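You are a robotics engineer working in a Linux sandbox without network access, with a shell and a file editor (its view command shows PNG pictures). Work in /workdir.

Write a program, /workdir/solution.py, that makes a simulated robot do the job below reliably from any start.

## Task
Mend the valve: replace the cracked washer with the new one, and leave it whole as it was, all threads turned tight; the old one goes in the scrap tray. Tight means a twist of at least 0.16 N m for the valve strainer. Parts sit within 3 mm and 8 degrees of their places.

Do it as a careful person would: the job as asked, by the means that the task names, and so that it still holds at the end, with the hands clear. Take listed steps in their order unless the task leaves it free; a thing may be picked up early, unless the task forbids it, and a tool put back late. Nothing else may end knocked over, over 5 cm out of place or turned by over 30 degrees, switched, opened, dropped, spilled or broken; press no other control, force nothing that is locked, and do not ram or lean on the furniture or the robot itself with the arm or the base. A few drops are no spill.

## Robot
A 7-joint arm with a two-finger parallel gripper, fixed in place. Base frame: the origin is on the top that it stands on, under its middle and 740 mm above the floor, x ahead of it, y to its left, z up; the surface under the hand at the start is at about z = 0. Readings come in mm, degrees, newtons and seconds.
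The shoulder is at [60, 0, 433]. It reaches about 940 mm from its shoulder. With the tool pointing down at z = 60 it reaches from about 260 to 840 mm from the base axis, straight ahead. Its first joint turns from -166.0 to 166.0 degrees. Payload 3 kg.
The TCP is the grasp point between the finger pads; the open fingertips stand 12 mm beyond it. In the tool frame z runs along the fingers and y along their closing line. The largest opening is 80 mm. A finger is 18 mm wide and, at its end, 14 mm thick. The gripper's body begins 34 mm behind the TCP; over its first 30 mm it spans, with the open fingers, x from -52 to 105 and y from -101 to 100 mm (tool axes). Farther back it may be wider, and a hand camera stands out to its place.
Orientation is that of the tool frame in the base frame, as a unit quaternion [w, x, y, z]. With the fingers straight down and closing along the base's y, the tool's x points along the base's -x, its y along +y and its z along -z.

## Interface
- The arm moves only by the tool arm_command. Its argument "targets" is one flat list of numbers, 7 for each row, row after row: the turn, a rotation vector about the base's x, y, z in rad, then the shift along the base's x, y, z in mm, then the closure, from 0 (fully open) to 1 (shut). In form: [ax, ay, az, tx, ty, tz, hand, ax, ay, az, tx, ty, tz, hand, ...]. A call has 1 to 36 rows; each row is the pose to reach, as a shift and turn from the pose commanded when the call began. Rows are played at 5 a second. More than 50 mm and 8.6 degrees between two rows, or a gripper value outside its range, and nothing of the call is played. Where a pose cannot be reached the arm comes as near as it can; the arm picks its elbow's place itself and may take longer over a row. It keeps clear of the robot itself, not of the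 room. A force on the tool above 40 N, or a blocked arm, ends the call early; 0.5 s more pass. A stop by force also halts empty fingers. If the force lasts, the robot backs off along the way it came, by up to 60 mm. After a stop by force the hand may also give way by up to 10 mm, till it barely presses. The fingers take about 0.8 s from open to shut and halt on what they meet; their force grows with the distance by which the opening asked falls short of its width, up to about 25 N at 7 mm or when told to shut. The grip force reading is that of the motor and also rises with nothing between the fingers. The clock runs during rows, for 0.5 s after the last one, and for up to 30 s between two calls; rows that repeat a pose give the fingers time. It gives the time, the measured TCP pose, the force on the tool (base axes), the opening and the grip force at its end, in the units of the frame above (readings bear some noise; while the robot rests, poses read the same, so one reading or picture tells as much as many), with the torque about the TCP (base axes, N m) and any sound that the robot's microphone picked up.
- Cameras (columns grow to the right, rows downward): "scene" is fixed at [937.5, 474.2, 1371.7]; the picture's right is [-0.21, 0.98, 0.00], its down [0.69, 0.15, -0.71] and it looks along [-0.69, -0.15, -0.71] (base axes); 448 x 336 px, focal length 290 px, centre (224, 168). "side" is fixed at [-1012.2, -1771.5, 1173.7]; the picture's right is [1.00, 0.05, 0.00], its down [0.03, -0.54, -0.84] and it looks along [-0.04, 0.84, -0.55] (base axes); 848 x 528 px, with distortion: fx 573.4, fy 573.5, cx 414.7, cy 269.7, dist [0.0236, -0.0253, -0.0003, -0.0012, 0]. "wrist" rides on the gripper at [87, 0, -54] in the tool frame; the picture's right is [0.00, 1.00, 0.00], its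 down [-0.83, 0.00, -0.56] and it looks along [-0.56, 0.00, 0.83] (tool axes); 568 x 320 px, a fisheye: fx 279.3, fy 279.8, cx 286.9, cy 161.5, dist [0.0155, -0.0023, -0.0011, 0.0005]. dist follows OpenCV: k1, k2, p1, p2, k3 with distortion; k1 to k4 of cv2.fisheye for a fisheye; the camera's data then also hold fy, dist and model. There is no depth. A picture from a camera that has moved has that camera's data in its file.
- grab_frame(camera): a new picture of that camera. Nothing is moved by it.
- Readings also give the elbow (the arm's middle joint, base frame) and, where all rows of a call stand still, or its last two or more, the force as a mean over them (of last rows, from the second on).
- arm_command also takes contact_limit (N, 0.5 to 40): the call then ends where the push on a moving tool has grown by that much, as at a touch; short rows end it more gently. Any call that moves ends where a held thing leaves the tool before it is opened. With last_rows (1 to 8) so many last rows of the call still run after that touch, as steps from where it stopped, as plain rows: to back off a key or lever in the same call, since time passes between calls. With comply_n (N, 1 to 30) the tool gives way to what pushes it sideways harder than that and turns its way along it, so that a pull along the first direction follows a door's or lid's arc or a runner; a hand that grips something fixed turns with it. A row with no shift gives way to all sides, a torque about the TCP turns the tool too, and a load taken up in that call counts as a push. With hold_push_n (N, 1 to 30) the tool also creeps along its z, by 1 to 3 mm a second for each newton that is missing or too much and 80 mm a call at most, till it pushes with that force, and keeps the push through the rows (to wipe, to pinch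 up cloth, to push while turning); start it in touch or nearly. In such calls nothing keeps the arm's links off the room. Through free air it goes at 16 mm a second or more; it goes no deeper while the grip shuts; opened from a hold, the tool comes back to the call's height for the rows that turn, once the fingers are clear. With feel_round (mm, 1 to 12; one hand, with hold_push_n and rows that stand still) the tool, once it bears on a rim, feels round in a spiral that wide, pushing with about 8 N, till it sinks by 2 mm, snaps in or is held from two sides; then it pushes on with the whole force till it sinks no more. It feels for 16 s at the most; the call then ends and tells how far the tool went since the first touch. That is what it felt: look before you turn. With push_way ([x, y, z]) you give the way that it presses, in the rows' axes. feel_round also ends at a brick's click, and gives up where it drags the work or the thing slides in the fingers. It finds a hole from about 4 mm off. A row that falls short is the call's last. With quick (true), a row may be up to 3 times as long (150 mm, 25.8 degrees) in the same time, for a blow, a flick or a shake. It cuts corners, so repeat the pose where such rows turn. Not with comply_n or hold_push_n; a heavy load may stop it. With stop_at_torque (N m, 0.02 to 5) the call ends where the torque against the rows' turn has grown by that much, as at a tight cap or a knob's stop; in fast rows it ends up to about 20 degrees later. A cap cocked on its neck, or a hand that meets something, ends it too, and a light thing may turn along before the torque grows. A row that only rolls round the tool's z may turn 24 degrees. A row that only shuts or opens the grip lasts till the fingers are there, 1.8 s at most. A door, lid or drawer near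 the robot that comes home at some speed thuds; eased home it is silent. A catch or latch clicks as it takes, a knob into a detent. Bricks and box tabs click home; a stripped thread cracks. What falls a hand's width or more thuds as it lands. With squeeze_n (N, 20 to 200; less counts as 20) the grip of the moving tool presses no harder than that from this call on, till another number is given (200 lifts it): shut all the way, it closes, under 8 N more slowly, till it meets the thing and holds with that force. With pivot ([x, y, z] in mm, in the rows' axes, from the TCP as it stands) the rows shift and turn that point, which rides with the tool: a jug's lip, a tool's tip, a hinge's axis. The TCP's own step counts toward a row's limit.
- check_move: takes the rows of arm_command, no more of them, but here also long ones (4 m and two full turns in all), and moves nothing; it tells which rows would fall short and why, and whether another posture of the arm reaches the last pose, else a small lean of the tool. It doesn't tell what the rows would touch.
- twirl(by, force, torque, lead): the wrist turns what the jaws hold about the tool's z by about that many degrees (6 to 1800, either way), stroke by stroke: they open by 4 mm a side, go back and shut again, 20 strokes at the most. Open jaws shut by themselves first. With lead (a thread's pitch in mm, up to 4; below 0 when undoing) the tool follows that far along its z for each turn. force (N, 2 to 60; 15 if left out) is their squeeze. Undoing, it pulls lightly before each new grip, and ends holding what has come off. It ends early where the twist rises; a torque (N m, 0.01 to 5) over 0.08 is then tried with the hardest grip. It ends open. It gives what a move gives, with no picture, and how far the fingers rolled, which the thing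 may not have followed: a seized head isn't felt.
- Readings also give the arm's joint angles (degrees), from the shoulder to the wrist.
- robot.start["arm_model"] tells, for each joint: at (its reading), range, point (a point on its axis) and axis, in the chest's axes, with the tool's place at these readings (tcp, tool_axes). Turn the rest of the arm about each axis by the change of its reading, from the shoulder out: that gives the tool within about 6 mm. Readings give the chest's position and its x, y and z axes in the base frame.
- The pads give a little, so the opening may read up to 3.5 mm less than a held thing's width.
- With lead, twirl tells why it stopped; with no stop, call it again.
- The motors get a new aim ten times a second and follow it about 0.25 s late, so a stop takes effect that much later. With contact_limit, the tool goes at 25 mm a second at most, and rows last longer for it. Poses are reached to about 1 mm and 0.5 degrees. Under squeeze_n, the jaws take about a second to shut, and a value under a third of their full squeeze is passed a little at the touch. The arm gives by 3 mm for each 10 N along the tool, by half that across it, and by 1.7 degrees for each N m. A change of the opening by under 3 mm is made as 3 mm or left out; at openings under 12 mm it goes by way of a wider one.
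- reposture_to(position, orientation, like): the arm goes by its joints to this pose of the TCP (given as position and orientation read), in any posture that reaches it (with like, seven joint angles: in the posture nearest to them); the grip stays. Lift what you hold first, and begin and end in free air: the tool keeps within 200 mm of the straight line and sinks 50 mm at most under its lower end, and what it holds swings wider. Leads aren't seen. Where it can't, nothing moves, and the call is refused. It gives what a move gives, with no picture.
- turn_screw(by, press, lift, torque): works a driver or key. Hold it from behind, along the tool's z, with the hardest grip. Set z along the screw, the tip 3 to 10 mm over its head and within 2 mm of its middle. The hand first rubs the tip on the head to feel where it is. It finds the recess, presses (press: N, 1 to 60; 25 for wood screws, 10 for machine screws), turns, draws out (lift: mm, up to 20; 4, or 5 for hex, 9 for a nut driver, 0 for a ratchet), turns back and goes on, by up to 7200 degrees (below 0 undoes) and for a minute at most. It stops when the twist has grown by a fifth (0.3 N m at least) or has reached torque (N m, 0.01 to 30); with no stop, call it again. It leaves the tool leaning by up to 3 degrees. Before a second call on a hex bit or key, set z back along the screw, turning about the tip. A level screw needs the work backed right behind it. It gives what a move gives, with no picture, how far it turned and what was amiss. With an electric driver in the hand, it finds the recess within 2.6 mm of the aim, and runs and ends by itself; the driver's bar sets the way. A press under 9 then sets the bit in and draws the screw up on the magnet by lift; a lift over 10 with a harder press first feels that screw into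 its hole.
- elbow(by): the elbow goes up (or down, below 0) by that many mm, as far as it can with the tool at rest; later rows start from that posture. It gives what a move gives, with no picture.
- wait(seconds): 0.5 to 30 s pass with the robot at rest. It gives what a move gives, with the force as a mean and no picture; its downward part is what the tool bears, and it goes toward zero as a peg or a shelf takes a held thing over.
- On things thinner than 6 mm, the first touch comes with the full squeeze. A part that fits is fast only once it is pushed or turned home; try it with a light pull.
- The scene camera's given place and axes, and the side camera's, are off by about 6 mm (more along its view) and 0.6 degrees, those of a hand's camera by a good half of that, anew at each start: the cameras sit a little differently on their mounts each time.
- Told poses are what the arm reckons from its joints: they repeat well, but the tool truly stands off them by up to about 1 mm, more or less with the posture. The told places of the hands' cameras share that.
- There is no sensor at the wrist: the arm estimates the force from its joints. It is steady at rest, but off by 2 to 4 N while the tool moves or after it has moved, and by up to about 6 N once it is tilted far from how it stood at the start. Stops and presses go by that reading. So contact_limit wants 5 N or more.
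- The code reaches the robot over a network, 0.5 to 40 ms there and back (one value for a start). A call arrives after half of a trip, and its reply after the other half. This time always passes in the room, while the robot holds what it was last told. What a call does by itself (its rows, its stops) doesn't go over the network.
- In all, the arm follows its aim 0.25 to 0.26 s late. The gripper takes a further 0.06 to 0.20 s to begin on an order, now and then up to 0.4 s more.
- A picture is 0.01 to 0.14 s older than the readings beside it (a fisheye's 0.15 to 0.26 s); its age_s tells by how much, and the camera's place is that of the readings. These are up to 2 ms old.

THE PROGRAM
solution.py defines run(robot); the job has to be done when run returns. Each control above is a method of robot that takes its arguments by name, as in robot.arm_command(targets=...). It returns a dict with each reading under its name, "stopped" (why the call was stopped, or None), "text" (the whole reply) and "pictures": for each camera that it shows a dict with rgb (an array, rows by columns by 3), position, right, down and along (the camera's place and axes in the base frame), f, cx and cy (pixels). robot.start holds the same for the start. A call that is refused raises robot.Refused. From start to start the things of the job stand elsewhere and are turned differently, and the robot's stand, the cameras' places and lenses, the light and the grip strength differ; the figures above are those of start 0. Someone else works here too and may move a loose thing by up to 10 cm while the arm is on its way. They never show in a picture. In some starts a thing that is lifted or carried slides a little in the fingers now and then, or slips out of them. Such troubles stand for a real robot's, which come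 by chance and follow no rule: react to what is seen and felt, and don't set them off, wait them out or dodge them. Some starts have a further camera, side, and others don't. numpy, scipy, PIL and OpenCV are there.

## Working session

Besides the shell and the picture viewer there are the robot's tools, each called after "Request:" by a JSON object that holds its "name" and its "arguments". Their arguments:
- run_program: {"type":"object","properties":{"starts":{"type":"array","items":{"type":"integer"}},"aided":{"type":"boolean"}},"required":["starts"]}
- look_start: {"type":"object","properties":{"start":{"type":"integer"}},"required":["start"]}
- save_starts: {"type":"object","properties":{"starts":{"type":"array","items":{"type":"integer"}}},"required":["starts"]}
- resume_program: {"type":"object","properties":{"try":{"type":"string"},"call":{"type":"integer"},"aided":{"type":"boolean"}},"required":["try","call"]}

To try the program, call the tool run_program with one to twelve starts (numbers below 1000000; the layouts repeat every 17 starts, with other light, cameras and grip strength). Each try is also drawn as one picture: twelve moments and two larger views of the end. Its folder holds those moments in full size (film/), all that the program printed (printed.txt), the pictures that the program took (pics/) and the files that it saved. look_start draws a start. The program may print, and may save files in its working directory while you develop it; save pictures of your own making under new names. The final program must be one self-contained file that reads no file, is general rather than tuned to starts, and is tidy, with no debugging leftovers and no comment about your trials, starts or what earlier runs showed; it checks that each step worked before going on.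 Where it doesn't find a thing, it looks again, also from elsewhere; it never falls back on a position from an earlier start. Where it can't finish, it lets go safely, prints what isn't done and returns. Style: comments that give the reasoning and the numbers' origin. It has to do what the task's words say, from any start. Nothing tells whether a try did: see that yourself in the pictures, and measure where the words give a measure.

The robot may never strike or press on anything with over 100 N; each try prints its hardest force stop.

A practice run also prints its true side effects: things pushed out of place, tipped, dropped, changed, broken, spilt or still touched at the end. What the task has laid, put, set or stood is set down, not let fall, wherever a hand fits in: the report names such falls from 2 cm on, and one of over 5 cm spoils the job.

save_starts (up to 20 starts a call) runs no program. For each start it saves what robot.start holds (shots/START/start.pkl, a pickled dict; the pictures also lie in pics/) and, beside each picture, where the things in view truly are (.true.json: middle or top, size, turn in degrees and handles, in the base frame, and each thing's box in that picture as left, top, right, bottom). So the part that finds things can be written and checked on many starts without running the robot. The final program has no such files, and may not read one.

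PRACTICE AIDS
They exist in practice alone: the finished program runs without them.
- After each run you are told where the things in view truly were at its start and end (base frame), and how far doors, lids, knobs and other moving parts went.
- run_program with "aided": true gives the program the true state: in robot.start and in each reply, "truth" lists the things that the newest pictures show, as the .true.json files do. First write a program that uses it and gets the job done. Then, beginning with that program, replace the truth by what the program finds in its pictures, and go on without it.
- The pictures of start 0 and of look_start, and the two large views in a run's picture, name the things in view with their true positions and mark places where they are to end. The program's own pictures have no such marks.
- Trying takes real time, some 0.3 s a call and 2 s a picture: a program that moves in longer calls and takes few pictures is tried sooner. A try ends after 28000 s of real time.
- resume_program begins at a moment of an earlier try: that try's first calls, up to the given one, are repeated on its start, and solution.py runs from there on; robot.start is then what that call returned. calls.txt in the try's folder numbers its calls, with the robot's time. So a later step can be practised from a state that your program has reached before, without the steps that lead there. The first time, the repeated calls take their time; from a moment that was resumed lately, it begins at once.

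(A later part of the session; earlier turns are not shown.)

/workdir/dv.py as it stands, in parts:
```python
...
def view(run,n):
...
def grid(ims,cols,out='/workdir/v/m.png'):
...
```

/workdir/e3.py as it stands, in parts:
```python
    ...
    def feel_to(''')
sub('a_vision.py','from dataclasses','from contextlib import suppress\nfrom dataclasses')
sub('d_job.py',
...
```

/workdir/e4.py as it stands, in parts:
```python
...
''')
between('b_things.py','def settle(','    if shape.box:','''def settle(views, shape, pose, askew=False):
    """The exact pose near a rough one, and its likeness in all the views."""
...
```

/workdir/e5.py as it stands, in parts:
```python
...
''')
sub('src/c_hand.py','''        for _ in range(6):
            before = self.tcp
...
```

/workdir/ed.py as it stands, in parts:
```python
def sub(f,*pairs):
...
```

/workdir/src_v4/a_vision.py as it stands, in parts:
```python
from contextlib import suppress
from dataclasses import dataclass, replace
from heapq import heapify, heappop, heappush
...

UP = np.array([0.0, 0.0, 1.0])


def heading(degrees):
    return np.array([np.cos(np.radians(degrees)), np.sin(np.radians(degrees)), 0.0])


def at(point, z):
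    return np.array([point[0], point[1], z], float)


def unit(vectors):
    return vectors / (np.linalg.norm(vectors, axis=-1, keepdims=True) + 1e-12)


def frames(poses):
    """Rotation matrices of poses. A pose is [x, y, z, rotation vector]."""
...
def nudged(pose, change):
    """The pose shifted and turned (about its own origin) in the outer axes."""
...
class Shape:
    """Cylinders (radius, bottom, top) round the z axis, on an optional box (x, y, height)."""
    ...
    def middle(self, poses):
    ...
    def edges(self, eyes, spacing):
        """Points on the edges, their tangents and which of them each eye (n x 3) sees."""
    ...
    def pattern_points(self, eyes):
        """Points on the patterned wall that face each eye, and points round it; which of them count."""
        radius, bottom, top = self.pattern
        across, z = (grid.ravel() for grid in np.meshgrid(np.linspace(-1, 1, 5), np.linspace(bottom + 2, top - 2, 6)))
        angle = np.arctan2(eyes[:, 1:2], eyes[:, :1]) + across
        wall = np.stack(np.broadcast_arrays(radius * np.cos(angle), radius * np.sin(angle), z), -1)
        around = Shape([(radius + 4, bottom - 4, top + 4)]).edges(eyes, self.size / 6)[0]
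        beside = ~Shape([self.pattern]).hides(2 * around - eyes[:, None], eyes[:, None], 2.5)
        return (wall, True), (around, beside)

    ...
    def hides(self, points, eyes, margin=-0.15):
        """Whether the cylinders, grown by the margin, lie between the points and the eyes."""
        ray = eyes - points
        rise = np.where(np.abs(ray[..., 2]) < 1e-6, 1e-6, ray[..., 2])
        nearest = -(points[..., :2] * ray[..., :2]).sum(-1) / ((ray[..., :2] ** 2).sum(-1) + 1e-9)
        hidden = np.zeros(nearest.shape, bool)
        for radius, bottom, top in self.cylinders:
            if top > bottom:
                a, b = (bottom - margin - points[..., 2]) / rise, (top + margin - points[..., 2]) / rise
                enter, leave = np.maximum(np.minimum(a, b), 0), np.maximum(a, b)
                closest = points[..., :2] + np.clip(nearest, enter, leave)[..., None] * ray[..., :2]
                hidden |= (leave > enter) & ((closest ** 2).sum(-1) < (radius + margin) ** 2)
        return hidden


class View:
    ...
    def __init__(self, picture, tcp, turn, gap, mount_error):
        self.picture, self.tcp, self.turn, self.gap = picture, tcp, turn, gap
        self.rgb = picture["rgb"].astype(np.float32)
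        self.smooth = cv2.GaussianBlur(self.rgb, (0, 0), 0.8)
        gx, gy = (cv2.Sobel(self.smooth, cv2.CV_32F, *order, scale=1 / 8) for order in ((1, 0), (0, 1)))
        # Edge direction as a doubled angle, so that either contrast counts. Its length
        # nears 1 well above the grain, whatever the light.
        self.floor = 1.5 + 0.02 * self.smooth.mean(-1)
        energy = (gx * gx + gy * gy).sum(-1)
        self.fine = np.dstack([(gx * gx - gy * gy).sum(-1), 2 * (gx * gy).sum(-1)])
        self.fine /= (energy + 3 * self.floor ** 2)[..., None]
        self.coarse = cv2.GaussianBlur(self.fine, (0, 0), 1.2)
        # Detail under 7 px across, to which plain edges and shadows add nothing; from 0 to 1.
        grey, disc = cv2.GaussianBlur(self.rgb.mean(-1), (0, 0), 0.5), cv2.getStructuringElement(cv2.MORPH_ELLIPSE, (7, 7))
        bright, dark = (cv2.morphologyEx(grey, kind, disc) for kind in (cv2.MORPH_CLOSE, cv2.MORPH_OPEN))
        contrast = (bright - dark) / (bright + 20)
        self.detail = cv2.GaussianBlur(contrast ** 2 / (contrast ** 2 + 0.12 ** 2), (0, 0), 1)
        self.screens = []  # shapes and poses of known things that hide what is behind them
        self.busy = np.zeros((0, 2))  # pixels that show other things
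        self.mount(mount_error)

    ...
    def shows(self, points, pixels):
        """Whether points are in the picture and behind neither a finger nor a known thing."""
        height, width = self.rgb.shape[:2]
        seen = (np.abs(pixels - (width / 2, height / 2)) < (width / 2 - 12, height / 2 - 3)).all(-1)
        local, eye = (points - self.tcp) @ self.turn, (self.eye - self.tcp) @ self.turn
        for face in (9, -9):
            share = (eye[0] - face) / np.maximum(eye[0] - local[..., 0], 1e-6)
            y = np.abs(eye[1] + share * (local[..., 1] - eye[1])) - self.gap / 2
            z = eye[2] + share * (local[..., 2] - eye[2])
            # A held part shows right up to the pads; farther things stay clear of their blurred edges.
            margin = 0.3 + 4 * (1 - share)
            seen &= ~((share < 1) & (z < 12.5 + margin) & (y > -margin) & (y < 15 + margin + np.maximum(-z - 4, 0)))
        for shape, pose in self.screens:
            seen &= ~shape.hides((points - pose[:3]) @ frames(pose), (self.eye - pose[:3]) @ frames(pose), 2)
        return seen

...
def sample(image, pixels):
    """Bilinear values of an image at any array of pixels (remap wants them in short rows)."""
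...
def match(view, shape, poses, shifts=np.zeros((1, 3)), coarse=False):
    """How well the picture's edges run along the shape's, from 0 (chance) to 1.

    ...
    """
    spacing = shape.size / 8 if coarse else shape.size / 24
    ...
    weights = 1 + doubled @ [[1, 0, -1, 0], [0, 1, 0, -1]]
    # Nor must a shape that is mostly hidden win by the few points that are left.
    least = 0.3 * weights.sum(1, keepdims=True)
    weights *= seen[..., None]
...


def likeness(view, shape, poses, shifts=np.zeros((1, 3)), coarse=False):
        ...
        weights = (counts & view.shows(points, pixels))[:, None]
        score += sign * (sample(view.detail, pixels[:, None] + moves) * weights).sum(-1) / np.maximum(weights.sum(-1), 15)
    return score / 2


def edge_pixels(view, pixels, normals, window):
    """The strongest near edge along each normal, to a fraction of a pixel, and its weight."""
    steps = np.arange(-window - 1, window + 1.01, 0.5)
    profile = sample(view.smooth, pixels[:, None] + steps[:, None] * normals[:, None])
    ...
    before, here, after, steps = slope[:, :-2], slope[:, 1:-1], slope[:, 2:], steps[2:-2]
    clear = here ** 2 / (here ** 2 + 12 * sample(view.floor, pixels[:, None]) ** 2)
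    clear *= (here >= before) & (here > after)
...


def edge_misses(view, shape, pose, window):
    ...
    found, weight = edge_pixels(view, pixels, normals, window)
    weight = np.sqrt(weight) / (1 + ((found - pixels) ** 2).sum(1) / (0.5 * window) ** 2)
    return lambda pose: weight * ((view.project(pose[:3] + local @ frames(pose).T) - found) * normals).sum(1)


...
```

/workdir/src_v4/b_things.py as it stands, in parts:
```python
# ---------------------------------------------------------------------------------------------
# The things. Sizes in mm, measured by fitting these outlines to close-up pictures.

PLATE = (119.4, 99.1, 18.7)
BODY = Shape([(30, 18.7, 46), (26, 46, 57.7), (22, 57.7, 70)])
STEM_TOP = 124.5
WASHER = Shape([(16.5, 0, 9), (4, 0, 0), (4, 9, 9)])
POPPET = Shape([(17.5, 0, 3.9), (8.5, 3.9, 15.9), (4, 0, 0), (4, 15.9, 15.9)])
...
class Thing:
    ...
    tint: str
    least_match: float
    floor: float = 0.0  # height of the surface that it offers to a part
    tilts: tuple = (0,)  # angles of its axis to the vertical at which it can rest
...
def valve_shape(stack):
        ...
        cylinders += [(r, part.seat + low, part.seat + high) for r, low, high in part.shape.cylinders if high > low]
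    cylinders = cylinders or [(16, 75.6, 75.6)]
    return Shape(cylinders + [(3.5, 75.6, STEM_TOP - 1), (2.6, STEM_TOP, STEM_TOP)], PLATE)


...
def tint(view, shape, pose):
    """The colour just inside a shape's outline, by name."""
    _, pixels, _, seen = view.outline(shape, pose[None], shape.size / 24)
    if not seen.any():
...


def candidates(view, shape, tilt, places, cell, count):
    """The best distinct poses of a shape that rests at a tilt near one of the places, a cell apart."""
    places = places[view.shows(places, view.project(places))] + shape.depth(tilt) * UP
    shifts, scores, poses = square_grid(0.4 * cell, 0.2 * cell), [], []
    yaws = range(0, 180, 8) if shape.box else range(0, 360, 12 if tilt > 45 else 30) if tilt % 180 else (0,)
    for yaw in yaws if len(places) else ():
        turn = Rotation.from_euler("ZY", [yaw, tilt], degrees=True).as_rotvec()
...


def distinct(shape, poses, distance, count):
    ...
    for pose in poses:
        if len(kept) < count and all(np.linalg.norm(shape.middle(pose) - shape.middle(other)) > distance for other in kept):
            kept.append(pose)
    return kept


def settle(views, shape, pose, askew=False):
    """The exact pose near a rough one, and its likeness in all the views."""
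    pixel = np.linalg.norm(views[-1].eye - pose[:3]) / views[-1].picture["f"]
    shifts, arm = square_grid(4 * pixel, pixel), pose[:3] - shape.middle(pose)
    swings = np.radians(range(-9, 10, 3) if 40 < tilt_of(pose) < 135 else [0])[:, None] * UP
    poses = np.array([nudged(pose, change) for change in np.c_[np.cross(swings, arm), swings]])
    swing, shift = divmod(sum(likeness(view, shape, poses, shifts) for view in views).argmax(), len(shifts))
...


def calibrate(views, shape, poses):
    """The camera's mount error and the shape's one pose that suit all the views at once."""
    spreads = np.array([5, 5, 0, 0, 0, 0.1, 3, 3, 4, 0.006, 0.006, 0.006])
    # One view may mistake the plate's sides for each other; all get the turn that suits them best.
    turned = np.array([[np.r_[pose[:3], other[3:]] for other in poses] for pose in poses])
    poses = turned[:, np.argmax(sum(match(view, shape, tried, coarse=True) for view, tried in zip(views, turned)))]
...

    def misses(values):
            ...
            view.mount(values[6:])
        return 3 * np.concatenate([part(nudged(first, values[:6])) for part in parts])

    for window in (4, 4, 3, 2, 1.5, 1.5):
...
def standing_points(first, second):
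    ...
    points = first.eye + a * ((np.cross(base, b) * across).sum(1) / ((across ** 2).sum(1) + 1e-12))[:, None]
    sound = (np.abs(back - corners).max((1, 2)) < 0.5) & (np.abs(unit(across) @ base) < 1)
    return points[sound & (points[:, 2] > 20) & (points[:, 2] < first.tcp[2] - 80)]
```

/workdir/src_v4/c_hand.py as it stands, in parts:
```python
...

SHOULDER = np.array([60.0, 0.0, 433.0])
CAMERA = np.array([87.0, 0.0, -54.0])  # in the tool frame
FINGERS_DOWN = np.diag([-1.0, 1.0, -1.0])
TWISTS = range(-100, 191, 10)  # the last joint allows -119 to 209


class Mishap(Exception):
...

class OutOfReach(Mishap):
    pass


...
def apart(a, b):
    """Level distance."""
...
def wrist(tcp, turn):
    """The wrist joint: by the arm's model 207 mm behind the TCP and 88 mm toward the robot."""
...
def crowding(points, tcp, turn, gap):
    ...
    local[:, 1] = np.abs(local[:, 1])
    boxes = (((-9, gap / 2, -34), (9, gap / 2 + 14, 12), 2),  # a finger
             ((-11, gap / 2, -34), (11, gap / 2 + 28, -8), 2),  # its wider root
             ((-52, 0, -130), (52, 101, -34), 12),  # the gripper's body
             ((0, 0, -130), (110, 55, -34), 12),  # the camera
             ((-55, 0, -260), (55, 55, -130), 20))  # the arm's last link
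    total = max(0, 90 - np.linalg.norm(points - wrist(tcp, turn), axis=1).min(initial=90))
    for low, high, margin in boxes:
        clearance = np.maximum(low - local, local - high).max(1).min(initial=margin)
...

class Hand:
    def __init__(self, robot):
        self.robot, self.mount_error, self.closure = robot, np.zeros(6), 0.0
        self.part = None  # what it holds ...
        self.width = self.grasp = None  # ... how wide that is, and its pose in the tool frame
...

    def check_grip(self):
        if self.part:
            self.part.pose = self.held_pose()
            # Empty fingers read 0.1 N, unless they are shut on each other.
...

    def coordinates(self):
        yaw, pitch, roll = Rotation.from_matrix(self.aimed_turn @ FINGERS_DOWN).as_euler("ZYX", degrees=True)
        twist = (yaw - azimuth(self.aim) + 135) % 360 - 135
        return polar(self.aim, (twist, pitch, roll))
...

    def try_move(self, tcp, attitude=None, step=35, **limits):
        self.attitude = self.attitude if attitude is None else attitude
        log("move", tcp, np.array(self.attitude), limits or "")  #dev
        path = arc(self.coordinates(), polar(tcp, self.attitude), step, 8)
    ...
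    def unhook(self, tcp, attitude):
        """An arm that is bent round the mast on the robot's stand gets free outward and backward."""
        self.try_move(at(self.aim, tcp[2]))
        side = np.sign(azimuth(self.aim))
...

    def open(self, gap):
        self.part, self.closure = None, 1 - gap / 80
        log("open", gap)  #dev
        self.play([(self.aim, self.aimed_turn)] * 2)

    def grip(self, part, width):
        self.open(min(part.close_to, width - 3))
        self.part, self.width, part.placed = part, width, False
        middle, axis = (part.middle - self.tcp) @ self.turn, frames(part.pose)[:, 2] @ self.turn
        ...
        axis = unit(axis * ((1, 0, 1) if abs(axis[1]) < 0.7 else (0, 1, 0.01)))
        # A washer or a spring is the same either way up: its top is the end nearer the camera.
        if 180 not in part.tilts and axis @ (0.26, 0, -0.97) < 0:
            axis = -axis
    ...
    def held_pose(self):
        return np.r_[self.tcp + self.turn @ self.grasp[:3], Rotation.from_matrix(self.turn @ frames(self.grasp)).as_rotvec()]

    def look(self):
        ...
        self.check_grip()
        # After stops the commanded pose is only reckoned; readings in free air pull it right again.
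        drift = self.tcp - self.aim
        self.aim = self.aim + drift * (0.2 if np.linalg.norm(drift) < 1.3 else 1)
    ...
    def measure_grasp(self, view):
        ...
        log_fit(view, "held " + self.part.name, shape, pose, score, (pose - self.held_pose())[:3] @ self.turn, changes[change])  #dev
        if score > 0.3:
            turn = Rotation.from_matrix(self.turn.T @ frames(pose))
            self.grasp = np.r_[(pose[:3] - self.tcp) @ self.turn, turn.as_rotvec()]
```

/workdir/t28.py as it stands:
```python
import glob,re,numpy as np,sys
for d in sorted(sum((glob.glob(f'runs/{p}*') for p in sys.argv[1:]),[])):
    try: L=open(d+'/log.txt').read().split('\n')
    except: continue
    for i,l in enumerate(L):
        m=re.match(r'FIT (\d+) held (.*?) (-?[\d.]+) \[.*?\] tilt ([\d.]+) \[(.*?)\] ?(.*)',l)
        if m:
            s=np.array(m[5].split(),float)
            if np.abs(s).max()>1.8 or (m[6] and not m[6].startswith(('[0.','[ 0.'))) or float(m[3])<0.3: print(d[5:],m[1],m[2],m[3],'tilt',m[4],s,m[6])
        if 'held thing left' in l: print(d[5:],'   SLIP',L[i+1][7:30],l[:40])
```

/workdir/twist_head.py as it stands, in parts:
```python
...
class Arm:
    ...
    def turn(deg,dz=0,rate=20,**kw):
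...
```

Request:
{"name": "run_program", "arguments": {"starts": [110,111,112,114,115,116,117,118]}}

```text
start 110: the program ran to its end; ended at 540 s after 310 calls; force stops 0; side effects: none; picture: runs/037_start110/film.png
truly, at the start (base frame, mm): foot valve middle [437.0, 216.0, 63.0], turned -124.0 degrees; new washer middle [561.0, 360.0, 9.0], turned 127.0 degrees; valve strainer middle [437.0, 216.0, 95.0], turned -124.0 degrees; scrap tray inside top [351.0, 95.0, 4.0], turned -133.0 degrees; valve parts dish middle [561.0, 360.0, 5.0], turned -143.0 degrees; foot valve leaflet middle [648.0, 31.0, 133.0], turned -128.0 degrees; scrap tray middle [351.0, 95.0, 13.0], turned -133.0 degrees
truly, at the end (base frame, mm): foot valve middle [435.0, 215.0, 63.0], turned -126.0 degrees; new washer middle [434.0, 215.0, 80.0], turned 120.0 degrees; valve strainer middle [435.0, 215.0, 95.0], turned -75.0 degrees; cracked washer middle [349.0, 92.0, 9.0], turned -137.0 degrees; scrap tray inside top [351.0, 95.0, 4.0], turned -133.0 degrees; scrap tray middle [351.0, 95.0, 13.0], turned -133.0 degrees; foot valve leaflet middle [648.0, 31.0, 133.0], turned -128.0 degrees; valve parts dish middle [561.0, 360.0, 5.0], turned -143.0 degrees
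The valve is mended.

start 111: the program ran to its end; ended at 533 s after 318 calls; force stops 0; side effects: none; picture: runs/037_start111/film.png
truly, at the start (base frame, mm): foot valve middle [415.0, 161.0, 63.0], turned -3.0 degrees; new washer middle [253.0, 204.0, 9.0], turned -79.0 degrees; valve strainer middle [415.0, 161.0, 95.0], turned -3.0 degrees; scrap tray inside top [584.0, 207.0, 4.0], turned -5.0 degrees; foot valve leaflet middle [347.0, 406.0, 133.0], turned 0.0 degrees; yellow fish t-shirt middle [22.0, 426.0, 32.0], its own corners (two of the hem, then the upper outer ends) [[31.0, 408.0, 21.0], [37.0, 429.0, 1.0], [-38.0, 445.0, 1.0], [127.0, 450.0, 8.0]], the middle of its top edge [26.0, 488.0, 1.0], 19% lying open; valve parts dish middle [253.0, 204.0, 5.0], turned 11.0 degrees
truly, at the end (base frame, mm): foot valve middle [415.0, 161.0, 63.0], turned -5.0 degrees; new washer middle [416.0, 161.0, 80.0], turned -104.0 degrees; valve strainer middle [415.0, 161.0, 95.0], turned -73.0 degrees; cracked washer middle [584.0, 207.0, 9.0], turned -6.0 degrees; scrap tray inside top [584.0, 207.0, 4.0], turned -5.0 degrees; foot valve leaflet middle [347.0, 406.0, 133.0], turned 0.0 degrees; valve parts dish middle [253.0, 204.0, 5.0], turned 11.0 degrees; scrap tray middle [584.0, 207.0, 13.0], turned -5.0 degrees
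The valve is mended.

start 112: the program ran to its end; ended at 545 s after 322 calls; force stops 0; side effects: none; picture: runs/037_start112/film.png
truly, at the start (base frame, mm): foot valve middle [239.0, 495.0, 63.0], turned -81.0 degrees; new washer middle [180.0, 660.0, 9.0], turned -180.0 degrees; valve strainer middle [239.0, 495.0, 95.0], turned -81.0 degrees; scrap tray inside top [212.0, 322.0, 4.0], turned -93.0 degrees; valve parts dish middle [180.0, 660.0, 5.0], turned -90.0 degrees; scrap tray middle [212.0, 322.0, 13.0], turned -93.0 degrees; foot valve leaflet middle [420.0, 477.0, 133.0], turned -90.0 degrees
truly, at the end (base frame, mm): foot valve middle [239.0, 495.0, 63.0], turned -82.0 degrees; new washer middle [239.0, 495.0, 80.0], turned 169.0 degrees; valve strainer middle [239.0, 495.0, 95.0], turned -63.0 degrees; cracked washer middle [214.0, 318.0, 9.0], turned -56.0 degrees; scrap tray inside top [212.0, 322.0, 4.0], turned -93.0 degrees; foot valve leaflet middle [420.0, 477.0, 133.0], turned -90.0 degrees; scrap tray middle [212.0, 322.0, 13.0], turned -93.0 degrees; valve parts dish middle [179.0, 660.0, 5.0], turned -90.0 degrees
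The valve is mended.

start 114: the program ran to its end; ended at 559 s after 327 calls; force stops 0; side effects: none; picture: runs/037_start114/film.png
truly, at the start (base frame, mm): foot valve middle [207.0, 479.0, 63.0], turned -68.0 degrees; new washer middle [174.0, 659.0, 9.0], turned -178.0 degrees; valve strainer middle [207.0, 479.0, 95.0], turned -68.0 degrees; scrap tray inside top [221.0, 282.0, 4.0], turned -93.0 degrees; scrap tray middle [221.0, 282.0, 13.0], turned -93.0 degrees; foot valve leaflet middle [415.0, 546.0, 133.0], turned -93.0 degrees; yellow banana plug middle [500.0, 208.0, 45.0], turned -90.0 degrees; blue banana plug middle [500.0, 167.0, 45.0], turned -90.0 degrees; yellow test lead middle [397.0, 106.0, 13.0]; red test lead middle [391.0, 85.0, 18.0]; red banana plug middle [500.0, 126.0, 45.0], turned -90.0 degrees; blue test lead middle [397.0, 65.0, 14.0]; valve parts dish middle [174.0, 659.0, 5.0], turned -88.0 degrees
truly, at the end (base frame, mm): foot valve middle [207.0, 479.0, 63.0], turned -70.0 degrees; new washer middle [206.0, 479.0, 80.0], turned 173.0 degrees; valve strainer middle [207.0, 479.0, 95.0], turned -11.0 degrees; cracked washer middle [220.0, 284.0, 9.0], turned -80.0 degrees; scrap tray inside top [221.0, 282.0, 4.0], turned -93.0 degrees; foot valve leaflet middle [415.0, 546.0, 133.0], turned -93.0 degrees; valve parts dish middle [174.0, 659.0, 5.0], turned -88.0 degrees; scrap tray middle [221.0, 282.0, 13.0], turned -93.0 degrees
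truly, parts that move: pink sewing box left lid wing turns from 90 (shut) to 0 (open) degrees: 0 at the start, 0 to 0 on the way, 0 at the end; pink sewing box lid turns from 90 (shut) to 0 (open) degrees: 0 at the start, 0 to 0 on the way, 0 at the end; pink sewing box right lid wing turns from 90 (shut) to 0 (open) degrees: 0 at the start, 0 to 0 on the way, 0 at the end; pink sewing box lid flap turns from 90 (shut) to 0 (open) degrees: 0 at the start, 0 to 0 on the way, 0 at the end
The valve is mended.

start 115: the program ran to its end; ended at 524 s after 322 calls; force stops 0; side effects: none; picture: runs/037_start115/film.png
truly, at the start (base frame, mm): foot valve middle [466.0, 275.0, 63.0], turned -20.0 degrees; new washer middle [291.0, 178.0, 9.0], turned -104.0 degrees; valve strainer middle [466.0, 275.0, 95.0], turned -20.0 degrees; scrap tray inside top [627.0, 275.0, 4.0], turned -23.0 degrees; foot valve leaflet middle [458.0, 479.0, 133.0], turned -5.0 degrees; valve parts dish middle [291.0, 178.0, 5.0], turned -14.0 degrees; yellow fish t-shirt middle [72.0, 426.0, 32.0], its own corners (two of the hem, then the upper outer ends) [[81.0, 408.0, 21.0], [87.0, 429.0, 1.0], [12.0, 445.0, 1.0], [177.0, 450.0, 8.0]], the middle of its top edge [76.0, 488.0, 1.0], 19% lying open; scrap tray middle [627.0, 275.0, 13.0], turned -23.0 degrees
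truly, at the end (base frame, mm): foot valve middle [465.0, 275.0, 63.0], turned -21.0 degrees; new washer middle [465.0, 275.0, 80.0], turned -105.0 degrees; valve strainer middle [465.0, 275.0, 95.0], turned 35.0 degrees; cracked washer middle [626.0, 276.0, 9.0], turned -27.0 degrees; scrap tray inside top [627.0, 275.0, 4.0], turned -23.0 degrees; foot valve leaflet middle [458.0, 479.0, 133.0], turned -5.0 degrees; scrap tray middle [627.0, 275.0, 13.0], turned -23.0 degrees; valve parts dish middle [291.0, 178.0, 5.0], turned -14.0 degrees
truly, parts that move: pink sewing box left front ear turns from 90 (shut) to 0 (open) degrees: -0 at the start, -0 to -0 on the way, -0 at the end; pink sewing box left side turns from 90 (shut) to 0 (open) degrees: 0 at the start, 0 to 0 on the way, 0 at the end
The valve is mended.

start 116: the program ran to its end; ended at 521 s after 296 calls; force stops 0; side effects: none; picture: runs/037_start116/film.png
truly, at the start (base frame, mm): foot valve middle [453.0, 168.0, 63.0], turned -36.0 degrees; new washer middle [290.0, 230.0, 9.0], turned -90.0 degrees; valve strainer middle [453.0, 168.0, 95.0], turned -36.0 degrees; scrap tray inside top [618.0, 218.0, 4.0], turned 18.0 degrees; scrap tray middle [618.0, 218.0, 13.0], turned 18.0 degrees; valve parts dish middle [290.0, 230.0, 5.0], turned 0.0 degrees; foot valve leaflet middle [474.0, 448.0, 133.0], turned 0.0 degrees
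truly, at the end (base frame, mm): foot valve middle [453.0, 168.0, 63.0], turned -38.0 degrees; new washer middle [454.0, 168.0, 80.0], turned -113.0 degrees; valve strainer middle [453.0, 168.0, 95.0], turned 13.0 degrees; cracked washer middle [619.0, 218.0, 9.0], turned -28.0 degrees; scrap tray inside top [618.0, 218.0, 4.0], turned 18.0 degrees; scrap tray middle [618.0, 218.0, 13.0], turned 18.0 degrees; valve parts dish middle [290.0, 230.0, 5.0], turned 0.0 degrees; foot valve leaflet middle [474.0, 448.0, 133.0], turned 0.0 degrees
The valve is mended.

start 117: the program ran to its end; ended at 347 s after 253 calls; force stops 0; side effects: none; picture: runs/037_start117/film.png
truly, at the start (base frame, mm): foot valve middle [423.0, 252.0, 63.0], turned 19.0 degrees; new washer middle [252.0, 213.0, 9.0], turned -94.0 degrees; valve strainer middle [423.0, 252.0, 95.0], turned 19.0 degrees; scrap tray inside top [598.0, 210.0, 4.0], turned 4.0 degrees; foot valve leaflet middle [373.0, 485.0, 133.0], turned -9.0 degrees; yellow fish t-shirt middle [22.0, 426.0, 32.0], its own corners (two of the hem, then the upper outer ends) [[31.0, 408.0, 21.0], [37.0, 429.0, 1.0], [-38.0, 445.0, 1.0], [127.0, 450.0, 8.0]], the middle of its top edge [26.0, 488.0, 1.0], 19% lying open; valve parts dish middle [252.0, 213.0, 5.0], turned -4.0 degrees
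truly, at the end (base frame, mm): foot valve middle [423.0, 252.0, 63.0], turned 19.0 degrees; new washer middle [252.0, 213.0, 9.0], turned -94.0 degrees; valve strainer middle [423.0, 252.0, 95.0], turned 19.0 degrees; scrap tray inside top [598.0, 210.0, 4.0], turned 4.0 degrees; foot valve leaflet middle [373.0, 485.0, 133.0], turned -9.0 degrees; valve parts dish middle [252.0, 213.0, 5.0], turned -4.0 degrees; scrap tray middle [598.0, 210.0, 13.0], turned 4.0 degrees
Looking again: the valve isn't where it seemed to be.
Looking again: the valve isn't where it seemed to be.
Looking again: the valve isn't where it seemed to be.
Looking again: the valve isn't where it seemed to be.
Looking again: the valve isn't where it seemed to be.
Looking again: the valve isn't where it seemed to be.
Stopped: the valve, its dish and the scrap tray weren't all found. Not done: take off the strainer, take off the spring, take off the poppet, scrap the cracked washer, fit the new washer, refit the poppet, refit the spring, screw the strainer tight.

start 118: the program ran to its end; ended at 535 s after 313 calls; force stops 0; side effects: none; picture: runs/037_start118/film.png
truly, at the start (base frame, mm): foot valve middle [478.0, 289.0, 63.0], turned 12.0 degrees; new washer middle [299.0, 258.0, 9.0], turned -57.0 degrees; valve strainer middle [478.0, 289.0, 95.0], turned 12.0 degrees; scrap tray inside top [632.0, 242.0, 4.0], turned 19.0 degrees; yellow fish t-shirt middle [72.0, 426.0, 32.0], its own corners (two of the hem, then the upper outer ends) [[81.0, 408.0, 21.0], [87.0, 429.0, 1.0], [12.0, 445.0, 1.0], [177.0, 450.0, 8.0]], the middle of its top edge [76.0, 488.0, 1.0], 19% lying open; foot valve leaflet middle [417.0, 469.0, 133.0], turned -2.0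 degrees; valve parts dish middle [299.0, 258.0, 5.0], turned 33.0 degrees
truly, at the end (base frame, mm): foot valve middle [478.0, 289.0, 63.0], turned 11.0 degrees; new washer middle [478.0, 290.0, 80.0], turned -71.0 degrees; valve strainer middle [478.0, 289.0, 95.0], turned 66.0 degrees; cracked washer middle [633.0, 242.0, 9.0], turned 0.0 degrees; scrap tray inside top [632.0, 242.0, 4.0], turned 19.0 degrees; foot valve leaflet middle [417.0, 469.0, 133.0], turned -2.0 degrees; scrap tray middle [632.0, 242.0, 13.0], turned 19.0 degrees; valve parts dish middle [299.0, 258.0, 5.0], turned 33.0 degrees; yellow banana plug middle [742.0, 549.0, 45.0], turned 0.0 degrees
The valve is mended.
```

```bash
cd /workdir && grep -E "^(FIT|calib)" runs/037_start117/log.txt | head -6 | cut -c1-150; sed -i "s#'src/#'#g" e5.py && python e5.py && sed -n '/def calibrate_camera/,/def map_table/p' src/d_job.py | tail -9 && python build.py dev; sh sm.sh 037 | grep -v '##'; python t30.py 037 | cut -c1-90; python t28.py 037
```

```text
FIT 0 valve 0.61 [430.61 242.58   1.82] tilt 0.0 ['grey'] mid [430.6 242.6  67.3] OK
FIT 7 valve 0.62 [428.55 258.62   3.41] tilt 0.0 ['grey'] mid [428.6 258.6  68.9] OK
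FIT 8 valve 0.76 [428.98 258.81   7.74] tilt 0.0 ['grey'] mid [429.  258.8  73.2] OK
FIT 9 valve 0.76 [425.55 243.89   8.05] tilt 0.0 ['grey'] mid [425.6 243.9  73.5] OK
FIT 10 valve 0.66 [414.99 253.67   6.7 ] tilt 0.0 ['grey'] mid [415.  253.7  72.1] OK
FIT 11 valve 0.44 [423.54 244.26   4.21] tilt 0.0 ['grey'] mid [423.5 244.3  69.7] no
            if not self.find(valve, views[-1:], valve.pose[:3], 30):
                raise Mishap("the valve isn't where it seemed to be")
            hand.mount_error, valve.pose = calibrate(views, valve.shape, poses + [valve.pose])
        scores = [match(view, valve.shape, valve.pose[None]).item() for view in views]
        log("calibrated", hand.mount_error[:3], np.degrees(hand.mount_error[3:]), valve.pose, np.array(scores))  #dev
        if min(scores) < valve.least_match:
            raise Mishap("the views of the valve don't agree")

    def map_table(self, pairs):
1411 lines
STOPPED the valve, its dish and the scrap tray weren't all found
('cracked washer', 'high', 'up') 7 median 0.63 0.48 037_111:21 0.62 037_110:22 0.62 037_11
('cracked washer', 'low', 'up') 7 median 0.79 0.69 037_110:25 0.73 037_112:24 0.74 037_111
('dish', 'low', 'up') 10 median 0.9 0.71 037_112:26 0.77 037_114:27 0.86 037_111:25 0.89 0
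('new washer', 'high', 'up') 7 median 0.65 0.51 037_111:27 0.64 037_110:28 0.64 037_118:27
('new washer', 'low', 'up') 10 median 0.91 0.89 037_110:26 0.89 037_112:26 0.9 037_111:25 
('poppet', 'high', 'up') 14 median 0.66 0.54 037_111:30 0.55 037_111:18 0.57 037_116:18 0.
('poppet', 'low', 'up') 14 median 0.78 0.68 037_111:20 0.69 037_111:28 0.71 037_110:21 0.7
('scrap tray', 'low', 'up') 14 median 0.76 0.56 037_112:24 0.64 037_110:25 0.68 037_112:22
('spring', 'high', 'up') 14 median 0.6 0.51 037_118:34 0.52 037_118:15 0.53 037_116:33 0.5
('spring', 'low', 'tilted') 6 median 0.56 0.49 037_110:17 0.51 037_118:31 0.56 037_114:33 
('spring', 'low', 'up') 14 median 0.54 0.43 037_116:31 0.44 037_110:33 0.47 037_118:32 0.5
('strainer', 'high', 'up') 14 median 0.63 0.58 037_110:12 0.6 037_110:38 0.6 037_116:12 0.
('strainer', 'low', 'up') 14 median 0.43 0.34 037_110:14 0.36 037_110:36 0.42 037_112:14 0
('valve', 'low', 'up') 109 median 0.7 0.45 037_112:36 0.52 037_112:30 0.54 037_110:30 0.55
037_start111 23 cracked washer 0.27 tilt 0.35 [ 0.8   0.1  -0.74] [0.  1.5]
037_start112 13 strainer 0.56 tilt 2.65 [-1.91 -0.41 -0.59] [-3.  0.]
037_start114 13 strainer 0.58 tilt 2.42 [-1.89  0.7   0.28] [-3.  0.]
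037_start114 28 new washer 0.61 tilt 0.88 [-0.68  0.04  0.52] [3. 0.]
```

```bash
cd /workdir && grep -E "^FIT (2[0-9]|3[0-9]) (valve|held)" runs/037_start112/log.txt | cut -c1-75; grep -h -E "^FIT [0-9]+ held (new|pop|str)" runs/03[67]*/log.txt | sed -E 's/^FIT [0-9]+ held ([a-z ]+) ([0-9.]+).*/\2 \1/' | sort -n | head -8 | tr '\n' ';'; cat pv.py | head -20; python pv.py 1 2 037_112:36:valve 037_112:30:valve "037_111:23:held cracked washer" 037_110:14
```

```text
FIT 21 valve 0.67 [239.1  495.88   0.28] tilt 0.0 ['grey'] mid [239.1 495.9
FIT 22 held cracked washer 0.49 [217.78 319.86 147.13] tilt 0.47 [-0.09  0.
FIT 23 held cracked washer 0.58 [213.63 317.54  31.74] tilt 0.36 [-0.14 -0.
FIT 27 held new washer 0.63 [238.37 497.09 147.1 ] tilt 0.59 [-0.91 -0.01  
FIT 27 valve 0.69 [238.92 495.86   0.4 ] tilt 0.0 ['grey'] mid [238.9 495.9
FIT 28 valve 0.59 [239.22 495.49   0.64] tilt 0.0 ['grey'] mid [239.2 495.5
FIT 30 held poppet 0.76 [239.15 495.88 147.02] tilt 0.26 [-0.24 -0.18  0.26
FIT 30 valve 0.52 [238.99 495.24   0.84] tilt 0.0 ['grey'] mid [239.  495.2
FIT 31 valve 0.61 [238.93 494.81   0.76] tilt 0.0 ['grey'] mid [238.9 494.8
FIT 33 valve 0.6 [239.05 494.88   0.85] tilt 0.0 ['grey'] mid [239.1 494.9 
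FIT 34 valve 0.59 [239.03 494.79   0.69] tilt 0.0 ['grey'] mid [239.  494.8
FIT 36 held strainer 0.65 [238.97 494.91 146.05] tilt 0.33 [ 0.39 -0.04 -0.
FIT 36 valve 0.45 [238.46 496.48   1.07] tilt 0.0 ['grey'] mid [238.5 496.5
FIT 37 valve 0.69 [238.62 495.92   0.22] tilt 0.0 ['grey'] mid [238.6 495.9
0.5 new washer;0.51 strainer;0.51 strainer;0.52 strainer;0.53 new washer;0.53 strainer;0.53 strainer;0.55 new washer;from dv import *
# pv.py SCALE COLS run:n[:name] ...   crops round the last (or named) fit of each view
ims=[]; sc=float(sys.argv[1])
for a in sys.argv[3:]:
    run,n,*nm=a.split(':'); n=int(n); run=os.path.basename(glob.glob('runs/'+run.replace('_','_start'))[0])
    v=view(run,n); F=[f for f in fits(run) if f[0]==n and (not nm or nm[0] in f[1])]
    its=[(Shape(cy,box),po) for k,name,cy,box,po,s in F][-1:]
    im=draw(v,its,sc,size=(int(360/sc),int(360/sc)),spacing=5) if sc>1.5 else draw(v,its,sc,spacing=5)
    ims.append(cv2.putText(im,f'{a} {F[-1][5]:.2f}' if F else a,(3,20),0,.6,(0,0,255),2))
grid(ims,int(sys.argv[2]))
```

View /workdir/v/m.png

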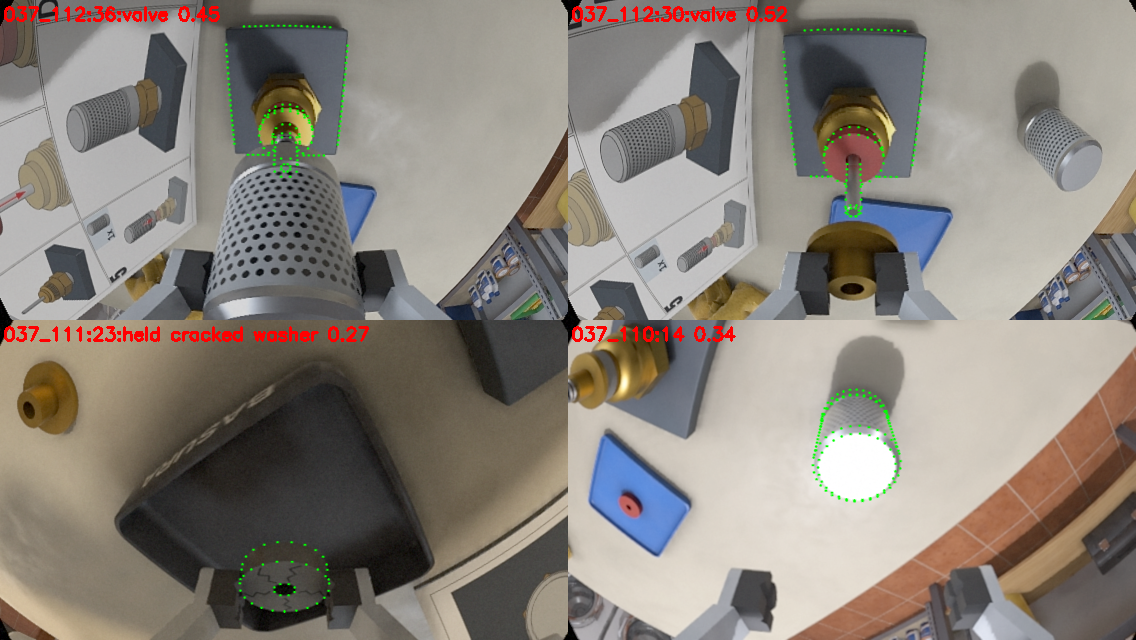

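```bash
cd /workdir && cp -r src src_v5 && cat > e6.py <<'E'
from ed import *
A='a_vision.py'
sub(A,'from contextlib import suppress\n','''"""Mends a foot valve: takes it apart, swaps the cracked washer for the new one and screws it shut.

The valve stands loose on its plate. From below, its stem carries the washer, a brass poppet and a
spring, and a perforated strainer is screwed over all three. The strainer, spring and poppet are
parked on the bare table, the cracked washer is set down in the scrap tray, the new one is fetched
from its dish, and the rest goes back on in the reverse order.

The washer and the poppet have under 1 mm of play on the stem, less than any camera's told place is
good for. So the wrist camera alone is used, after calibrating it on the valve, and each thing is
found by fitting its known outline to the picture's edges. A step counts as done only when a fresh
picture shows its part in place; a part that slipped or was moved is sought and taken up again.

Lengths are in mm, angles in degrees (rotation vectors in radians) and places in the base frame.
"""

from contextlib import suppress
''',
'''UP = np.array([0.0, 0.0, 1.0])

''','''UP = np.array([0.0, 0.0, 1.0])

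# From the robot's description.
SHOULDER = np.array([60.0, 0.0, 433.0])
CAMERA = np.array([87.0, 0.0, -54.0])  # in the tool frame
FINGERS_DOWN = np.diag([-1.0, 1.0, -1.0])
FULL_GAP = 80
FINGERTIP = 12  # beyond the TCP
PALM = 34  # behind the TCP
HALF_FINGER = 9  # half of a finger's width


# ---------------------------------------------------------------------------------------------
# Outlines, and fitting them to pictures.

''',
'''        """Points on the patterned wall that face each eye, and points round it; which of them count."""
        radius, bottom, top = self.pattern
        across, z = (grid.ravel() for grid in np.meshgrid(np.linspace(-1, 1, 5), np.linspace(bottom + 2, top - 2, 6)))
''','''        """Points on the patterned wall that face each eye, and points 4 mm round it; which of them count."""
        radius, bottom, top = self.pattern
        across, z = np.array(list(product(np.linspace(-1, 1, 5), np.linspace(bottom + 2, top - 2, 6)))).T
''',
'''        """Whether the cylinders, grown by the margin, lie between the points and the eyes."""
''','''        """Whether the cylinders, grown by the margin, lie between the points and the eyes.

        By default they are shrunk a little, so that they don't hide their own surface.
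        """
''',
'''        # Edge direction as a doubled angle, so that either contrast counts. Its length
        # nears 1 well above the grain, whatever the light.
        self.floor = 1.5 + 0.02 * self.smooth.mean(-1)
''','''        # Edge direction as a doubled angle, so that either contrast counts. Its length nears 1 well
        # above the slope that grain and shading give (grey levels a pixel), whatever the light.
        self.grain = 1.5 + 0.02 * self.smooth.mean(-1)
''',
'3 * self.floor ** 2','3 * self.grain ** 2','sample(view.floor,','sample(view.grain,',
'''        # Detail under 7 px across, to which plain edges and shadows add nothing; from 0 to 1.
        grey, disc = cv2.GaussianBlur(self.rgb.mean(-1), (0, 0), 0.5), cv2.getStructuringElement(cv2.MORPH_ELLIPSE, (7, 7))
''','''        # Detail under 7 px across, the size of the strainer's holes and the spring's wire. Plain edges
        # and shadows add nothing to it. It runs from 0 to 1, and a contrast of 12 % gives a half.
        grey = cv2.GaussianBlur(self.rgb.mean(-1), (0, 0), 0.5)
        disc = cv2.getStructuringElement(cv2.MORPH_ELLIPSE, (7, 7))
''',
'''        for face in (9, -9):
''','''        # Where each line of sight crosses the fingers' two faces. They are 14 mm thick, more toward the root.
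        for face in (HALF_FINGER, -HALF_FINGER):
''',
'''            seen &= ~((share < 1) & (z < 12.5 + margin) & (y > -margin) & (y < 15 + margin + np.maximum(-z - 4, 0)))
''','''            thickness = 15 + np.maximum(-z - 4, 0)
            seen &= ~((share < 1) & (z < FINGERTIP + 0.5 + margin) & (y > -margin) & (y < thickness + margin))
''',
'''    # Nor must a shape that is mostly hidden win by the few points that are left.
''','''    # Nor must a shape of which under 30 % shows win by the few points that are left.
''',
'''        score += sign * (sample(view.detail, pixels[:, None] + moves) * weights).sum(-1) / np.maximum(weights.sum(-1), 15)
''','''        detail = (sample(view.detail, pixels[:, None] + moves) * weights).sum(-1)
        score += sign * detail / np.maximum(weights.sum(-1), 15)  # half of the wall's 30 points have to show
''',
'''    """The strongest near edge along each normal, to a fraction of a pixel, and its weight."""
''','''    """The strongest near edge along each normal, refined by a parabola, and how far it rises above the grain."""
''',
'''    weight = np.sqrt(weight) / (1''','''    # An edge near the window's end is likely another thing's.
    weight = np.sqrt(weight) / (1''')

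B='b_things.py'
sub(B,'''# The things. Sizes in mm, measured by fitting these outlines to close-up pictures.
''','''# The things, sized by their outlines in close-up pictures. A cylinder without height is a bore's rim.
''',
'''    least_match: float
''','''    least_match: float  # some two thirds of the likeness that the thing has in plain view
''',
'''    cylinders = cylinders or [(16, 75.6, 75.6)]
    return Shape(cylinders + [(3.5, 75.6, STEM_TOP - 1), (2.6, STEM_TOP, STEM_TOP)], PLATE)
''','''    return Shape((cylinders or BARE_SEAT) + STEM, PLATE)
''',
'''STEM_TOP = 124.5
''','''SEAT, STEM_TOP = 75.6, 124.5  # over the table
BARE_SEAT = [(16, SEAT, SEAT)]
STEM = [(3.5, SEAT, STEM_TOP - 1), (2.6, STEM_TOP, STEM_TOP)]
''',
'''    """The colour just inside a shape's outline, by name."""
''','''    """The colour just inside a shape's outline, by name. A colour cast keeps the channels within 1.6 to 1."""
''',
'''    """The best distinct poses of a shape that rests at a tilt near one of the places, a cell apart."""
''','''    """The best distinct poses of a shape that rests at a tilt near one of the places, a cell apart.

    The steps of shift and turn move its outline by about the 2 px to which coarse edges are blurred.
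    """
''',
'''        if len(kept) < count and all(np.linalg.norm(shape.middle(pose) - shape.middle(other)) > distance for other in kept):
            kept.append(pose)
''','''        if len(kept) == count:
            break
        if all(np.linalg.norm(shape.middle(pose) - shape.middle(other)) > distance for other in kept):
            kept.append(pose)
''',
'''    """The exact pose near a rough one, and its likeness in all the views."""
''','''    """The exact pose near a rough one, and its likeness in all the views.

    Unless the thing may lie askew, it keeps nearly the height and the tilt at which it can rest.
    """
''',
'''    """The camera's mount error and the shape's one pose that suit all the views at once."""
''','''    """The camera's mount error and the shape's one pose that suit all the views at once."""
    # The shape stands flat on the table. The robot's description gives the camera 3 to 4 mm and 0.35 degrees.
''',
'''    # One view may mistake the plate's sides for each other; all get the turn that suits them best.
''','''    # One view may mistake the plate's sides for each other, so all get the turn that suits them best.
''',
'''        return 3 * np.concatenate([part(nudged(first, values[:6])) for part in parts])
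''','''        return 3 * np.concatenate([part(nudged(first, values[:6])) for part in parts])  # edges are good to 1/3 px
''',
'''    sound = (np.abs(back''','''    # A sound track leads back to its corner, and its two rays meet. Points close by are on the fingers.
    sound = (np.abs(back''')

C='c_hand.py'
sub(C,'''SHOULDER = np.array([60.0, 0.0, 433.0])
CAMERA = np.array([87.0, 0.0, -54.0])  # in the tool frame
FINGERS_DOWN = np.diag([-1.0, 1.0, -1.0])
TWISTS = range(-100, 191, 10)  # the last joint allows -119 to 209
''','''TWISTS = range(-100, 191, 10)  # the last joint allows -119 to 209
EASY_TWIST = 30  # near the middle of that range, and with the camera on the side away from the arm
''' if False else '''TWISTS = range(-100, 191, 10)  # the last joint allows -119 to 209
EASY_TWIST = 30  # near the middle of that range
''',
'''class OutOfReach(Mishap):
    pass
''','''class OutOfReach(Mishap):
    """The arm reaches none of the poses that would do."""
''',
'''    boxes = (((-9, gap / 2, -34), (9, gap / 2 + 14, 12), 2),  # a finger
             ((-11, gap / 2, -34), (11, gap / 2 + 28, -8), 2),  # its wider root
             ((-52, 0, -130), (52, 101, -34), 12),  # the gripper's body
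             ((0, 0, -130), (110, 55, -34), 12),  # the camera
             ((-55, 0, -260), (55, 55, -130), 20))  # the arm's last link
    total = max(0, 90 - np.linalg.norm(points - wrist(tcp, turn), axis=1).min(initial=90))
''','''    # One half of the hand, after the robot's description: two corners of each box and the room it wants.
    boxes = (((-HALF_FINGER, gap / 2, -PALM), (HALF_FINGER, gap / 2 + 14, FINGERTIP), 2),  # a finger
             ((-11, gap / 2, -PALM), (11, gap / 2 + 28, -8), 2),  # its wider root
             ((-52, 0, -130), (52, 101, -PALM), 12),  # the gripper's body
             ((0, 0, -130), (110, 55, -PALM), 12),  # the camera
             ((-55, 0, -260), (55, 55, -130), 20))  # the arm's last link
    total = max(0, 90 - np.linalg.norm(points - wrist(tcp, turn), axis=1).min(initial=90))  # the wrist, as a ball
''',
'''class Hand:
''','''class Hand:
    """Moves the tool, and keeps track of what it holds."""

''',
'''    def check_grip(self):
''','''    def check_grip(self):
        """Raises a mishap as soon as the gap or the grip force shows that the held part is gone."""
''',
'''    def coordinates(self):
''','''    def coordinates(self):
        """The commanded pose in polar form, its twist within the last joint's range."""
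''',
'''    def try_move(self, tcp, attitude=None, step=35, **limits):
''','''    def try_move(self, tcp, attitude=None, step=35, **limits):
        """Goes round the base to a pose, within the 36 rows a call and the 50 mm and 8.6 degrees a row allowed."""
''',
'''        """An arm that is bent round the mast on the robot's stand gets free outward and backward."""
''','''        """Clears the way to a pose: an arm that is bent round the mast on its stand gets free outward and back."""
''',
'''    def open(self, gap):
        self.part, self.closure = None, 1 - gap / 80
''','''    def open(self, gap):
        self.part, self.closure = None, 1 - gap / FULL_GAP
''',
'''    def grip(self, part, width):
''','''    def grip(self, part, width):
        """Closes on a part, by 3 mm at least for a firm hold, and reckons how it then sits in the fingers."""
''',
'''        # A washer or a spring is the same either way up: its top is the end nearer the camera.
''','''        # A washer or a spring is the same either way up: its top is the end toward the palm or the camera.
''',
'''        return np.r_[self.tcp + self.turn @ self.grasp[:3], Rotation.from_matrix(self.turn @ frames(self.grasp)).as_rotvec()]
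''','''        turn = Rotation.from_matrix(self.turn @ frames(self.grasp))
        return np.r_[self.tcp + self.turn @ self.grasp[:3], turn.as_rotvec()]
''',
'''        # After stops the commanded pose is only reckoned; readings in free air pull it right again.
''','''        # After stops the commanded pose is only reckoned. Readings in free air pull it right again,
        # but only by a fifth while they are within the millimetre or so to which poses are reached.
''',
'''        if score > 0.3:
''','''        if score > 0.3:  # else it shows too faintly, and the reckoned grasp is the better one
''')
E
python e6.py; awk 'length>120 && !/#dev/ {print FILENAME": "FNR": "length}' src/[a-d]*.py; grep -n -E "\b30\b" src/d_job.py | cut -c1-60; grep -n -E "\b80\b" src/d_job.py | cut -c1-60
```

```text
src/d_job.py: 46: 128
src/d_job.py: 47: 136
src/d_job.py: 48: 124
src/d_job.py: 49: 126
src/d_job.py: 108: 128
src/d_job.py: 389: 125
src/d_job.py: 611: 131
28:    return at(SHOULDER + 370 * heading(bearing), HIGH + 3
47:        self.new_washer = Thing("new washer", WASHER, "re
181:        for twist, height in ((170, 320), (170, 200), (5
185:            if not self.find(valve, views[-1:], valve.po
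231:        for centres, twists in (([last[:3]], (30, 170, -
272:                cost = 0.02 * abs(twist - 30) + 0.05 * (
368:        for twist, pitch in product(TWISTS, (0, -10, -20
381:                cost += 0.04 * skew ** 2 + 0.3 * abs(pit
396:        above = grasp.tcp + 30 * UP
410:        lift = max(CLEAR - part.pose[2], 20) if apart(pa
429:        liked = hand.attitude[0] if apart(point, hand.ai
558:            if "torque asked" in reply["text"] and abs(r
571:                    self.hand.move_high(at(SHOULDER + 55
597:            hand.open(np.clip(hand.gap + 12, 30, 80))
150:        hand.open(80)
152:        bearings = first + np.array([0, -40, 40, -80, 80
247:        view = self.look_from([Option(0.02 * z, at(stop,
389:                        yield Option(cost + extra, tcp -
428:        pitch, roll = np.clip(pitch, -45, 80), np.clip(r
452:        hand.open(min(hand.width + 12, 80))
597:            hand.open(np.clip(hand.gap + 12, 30, 80))
```

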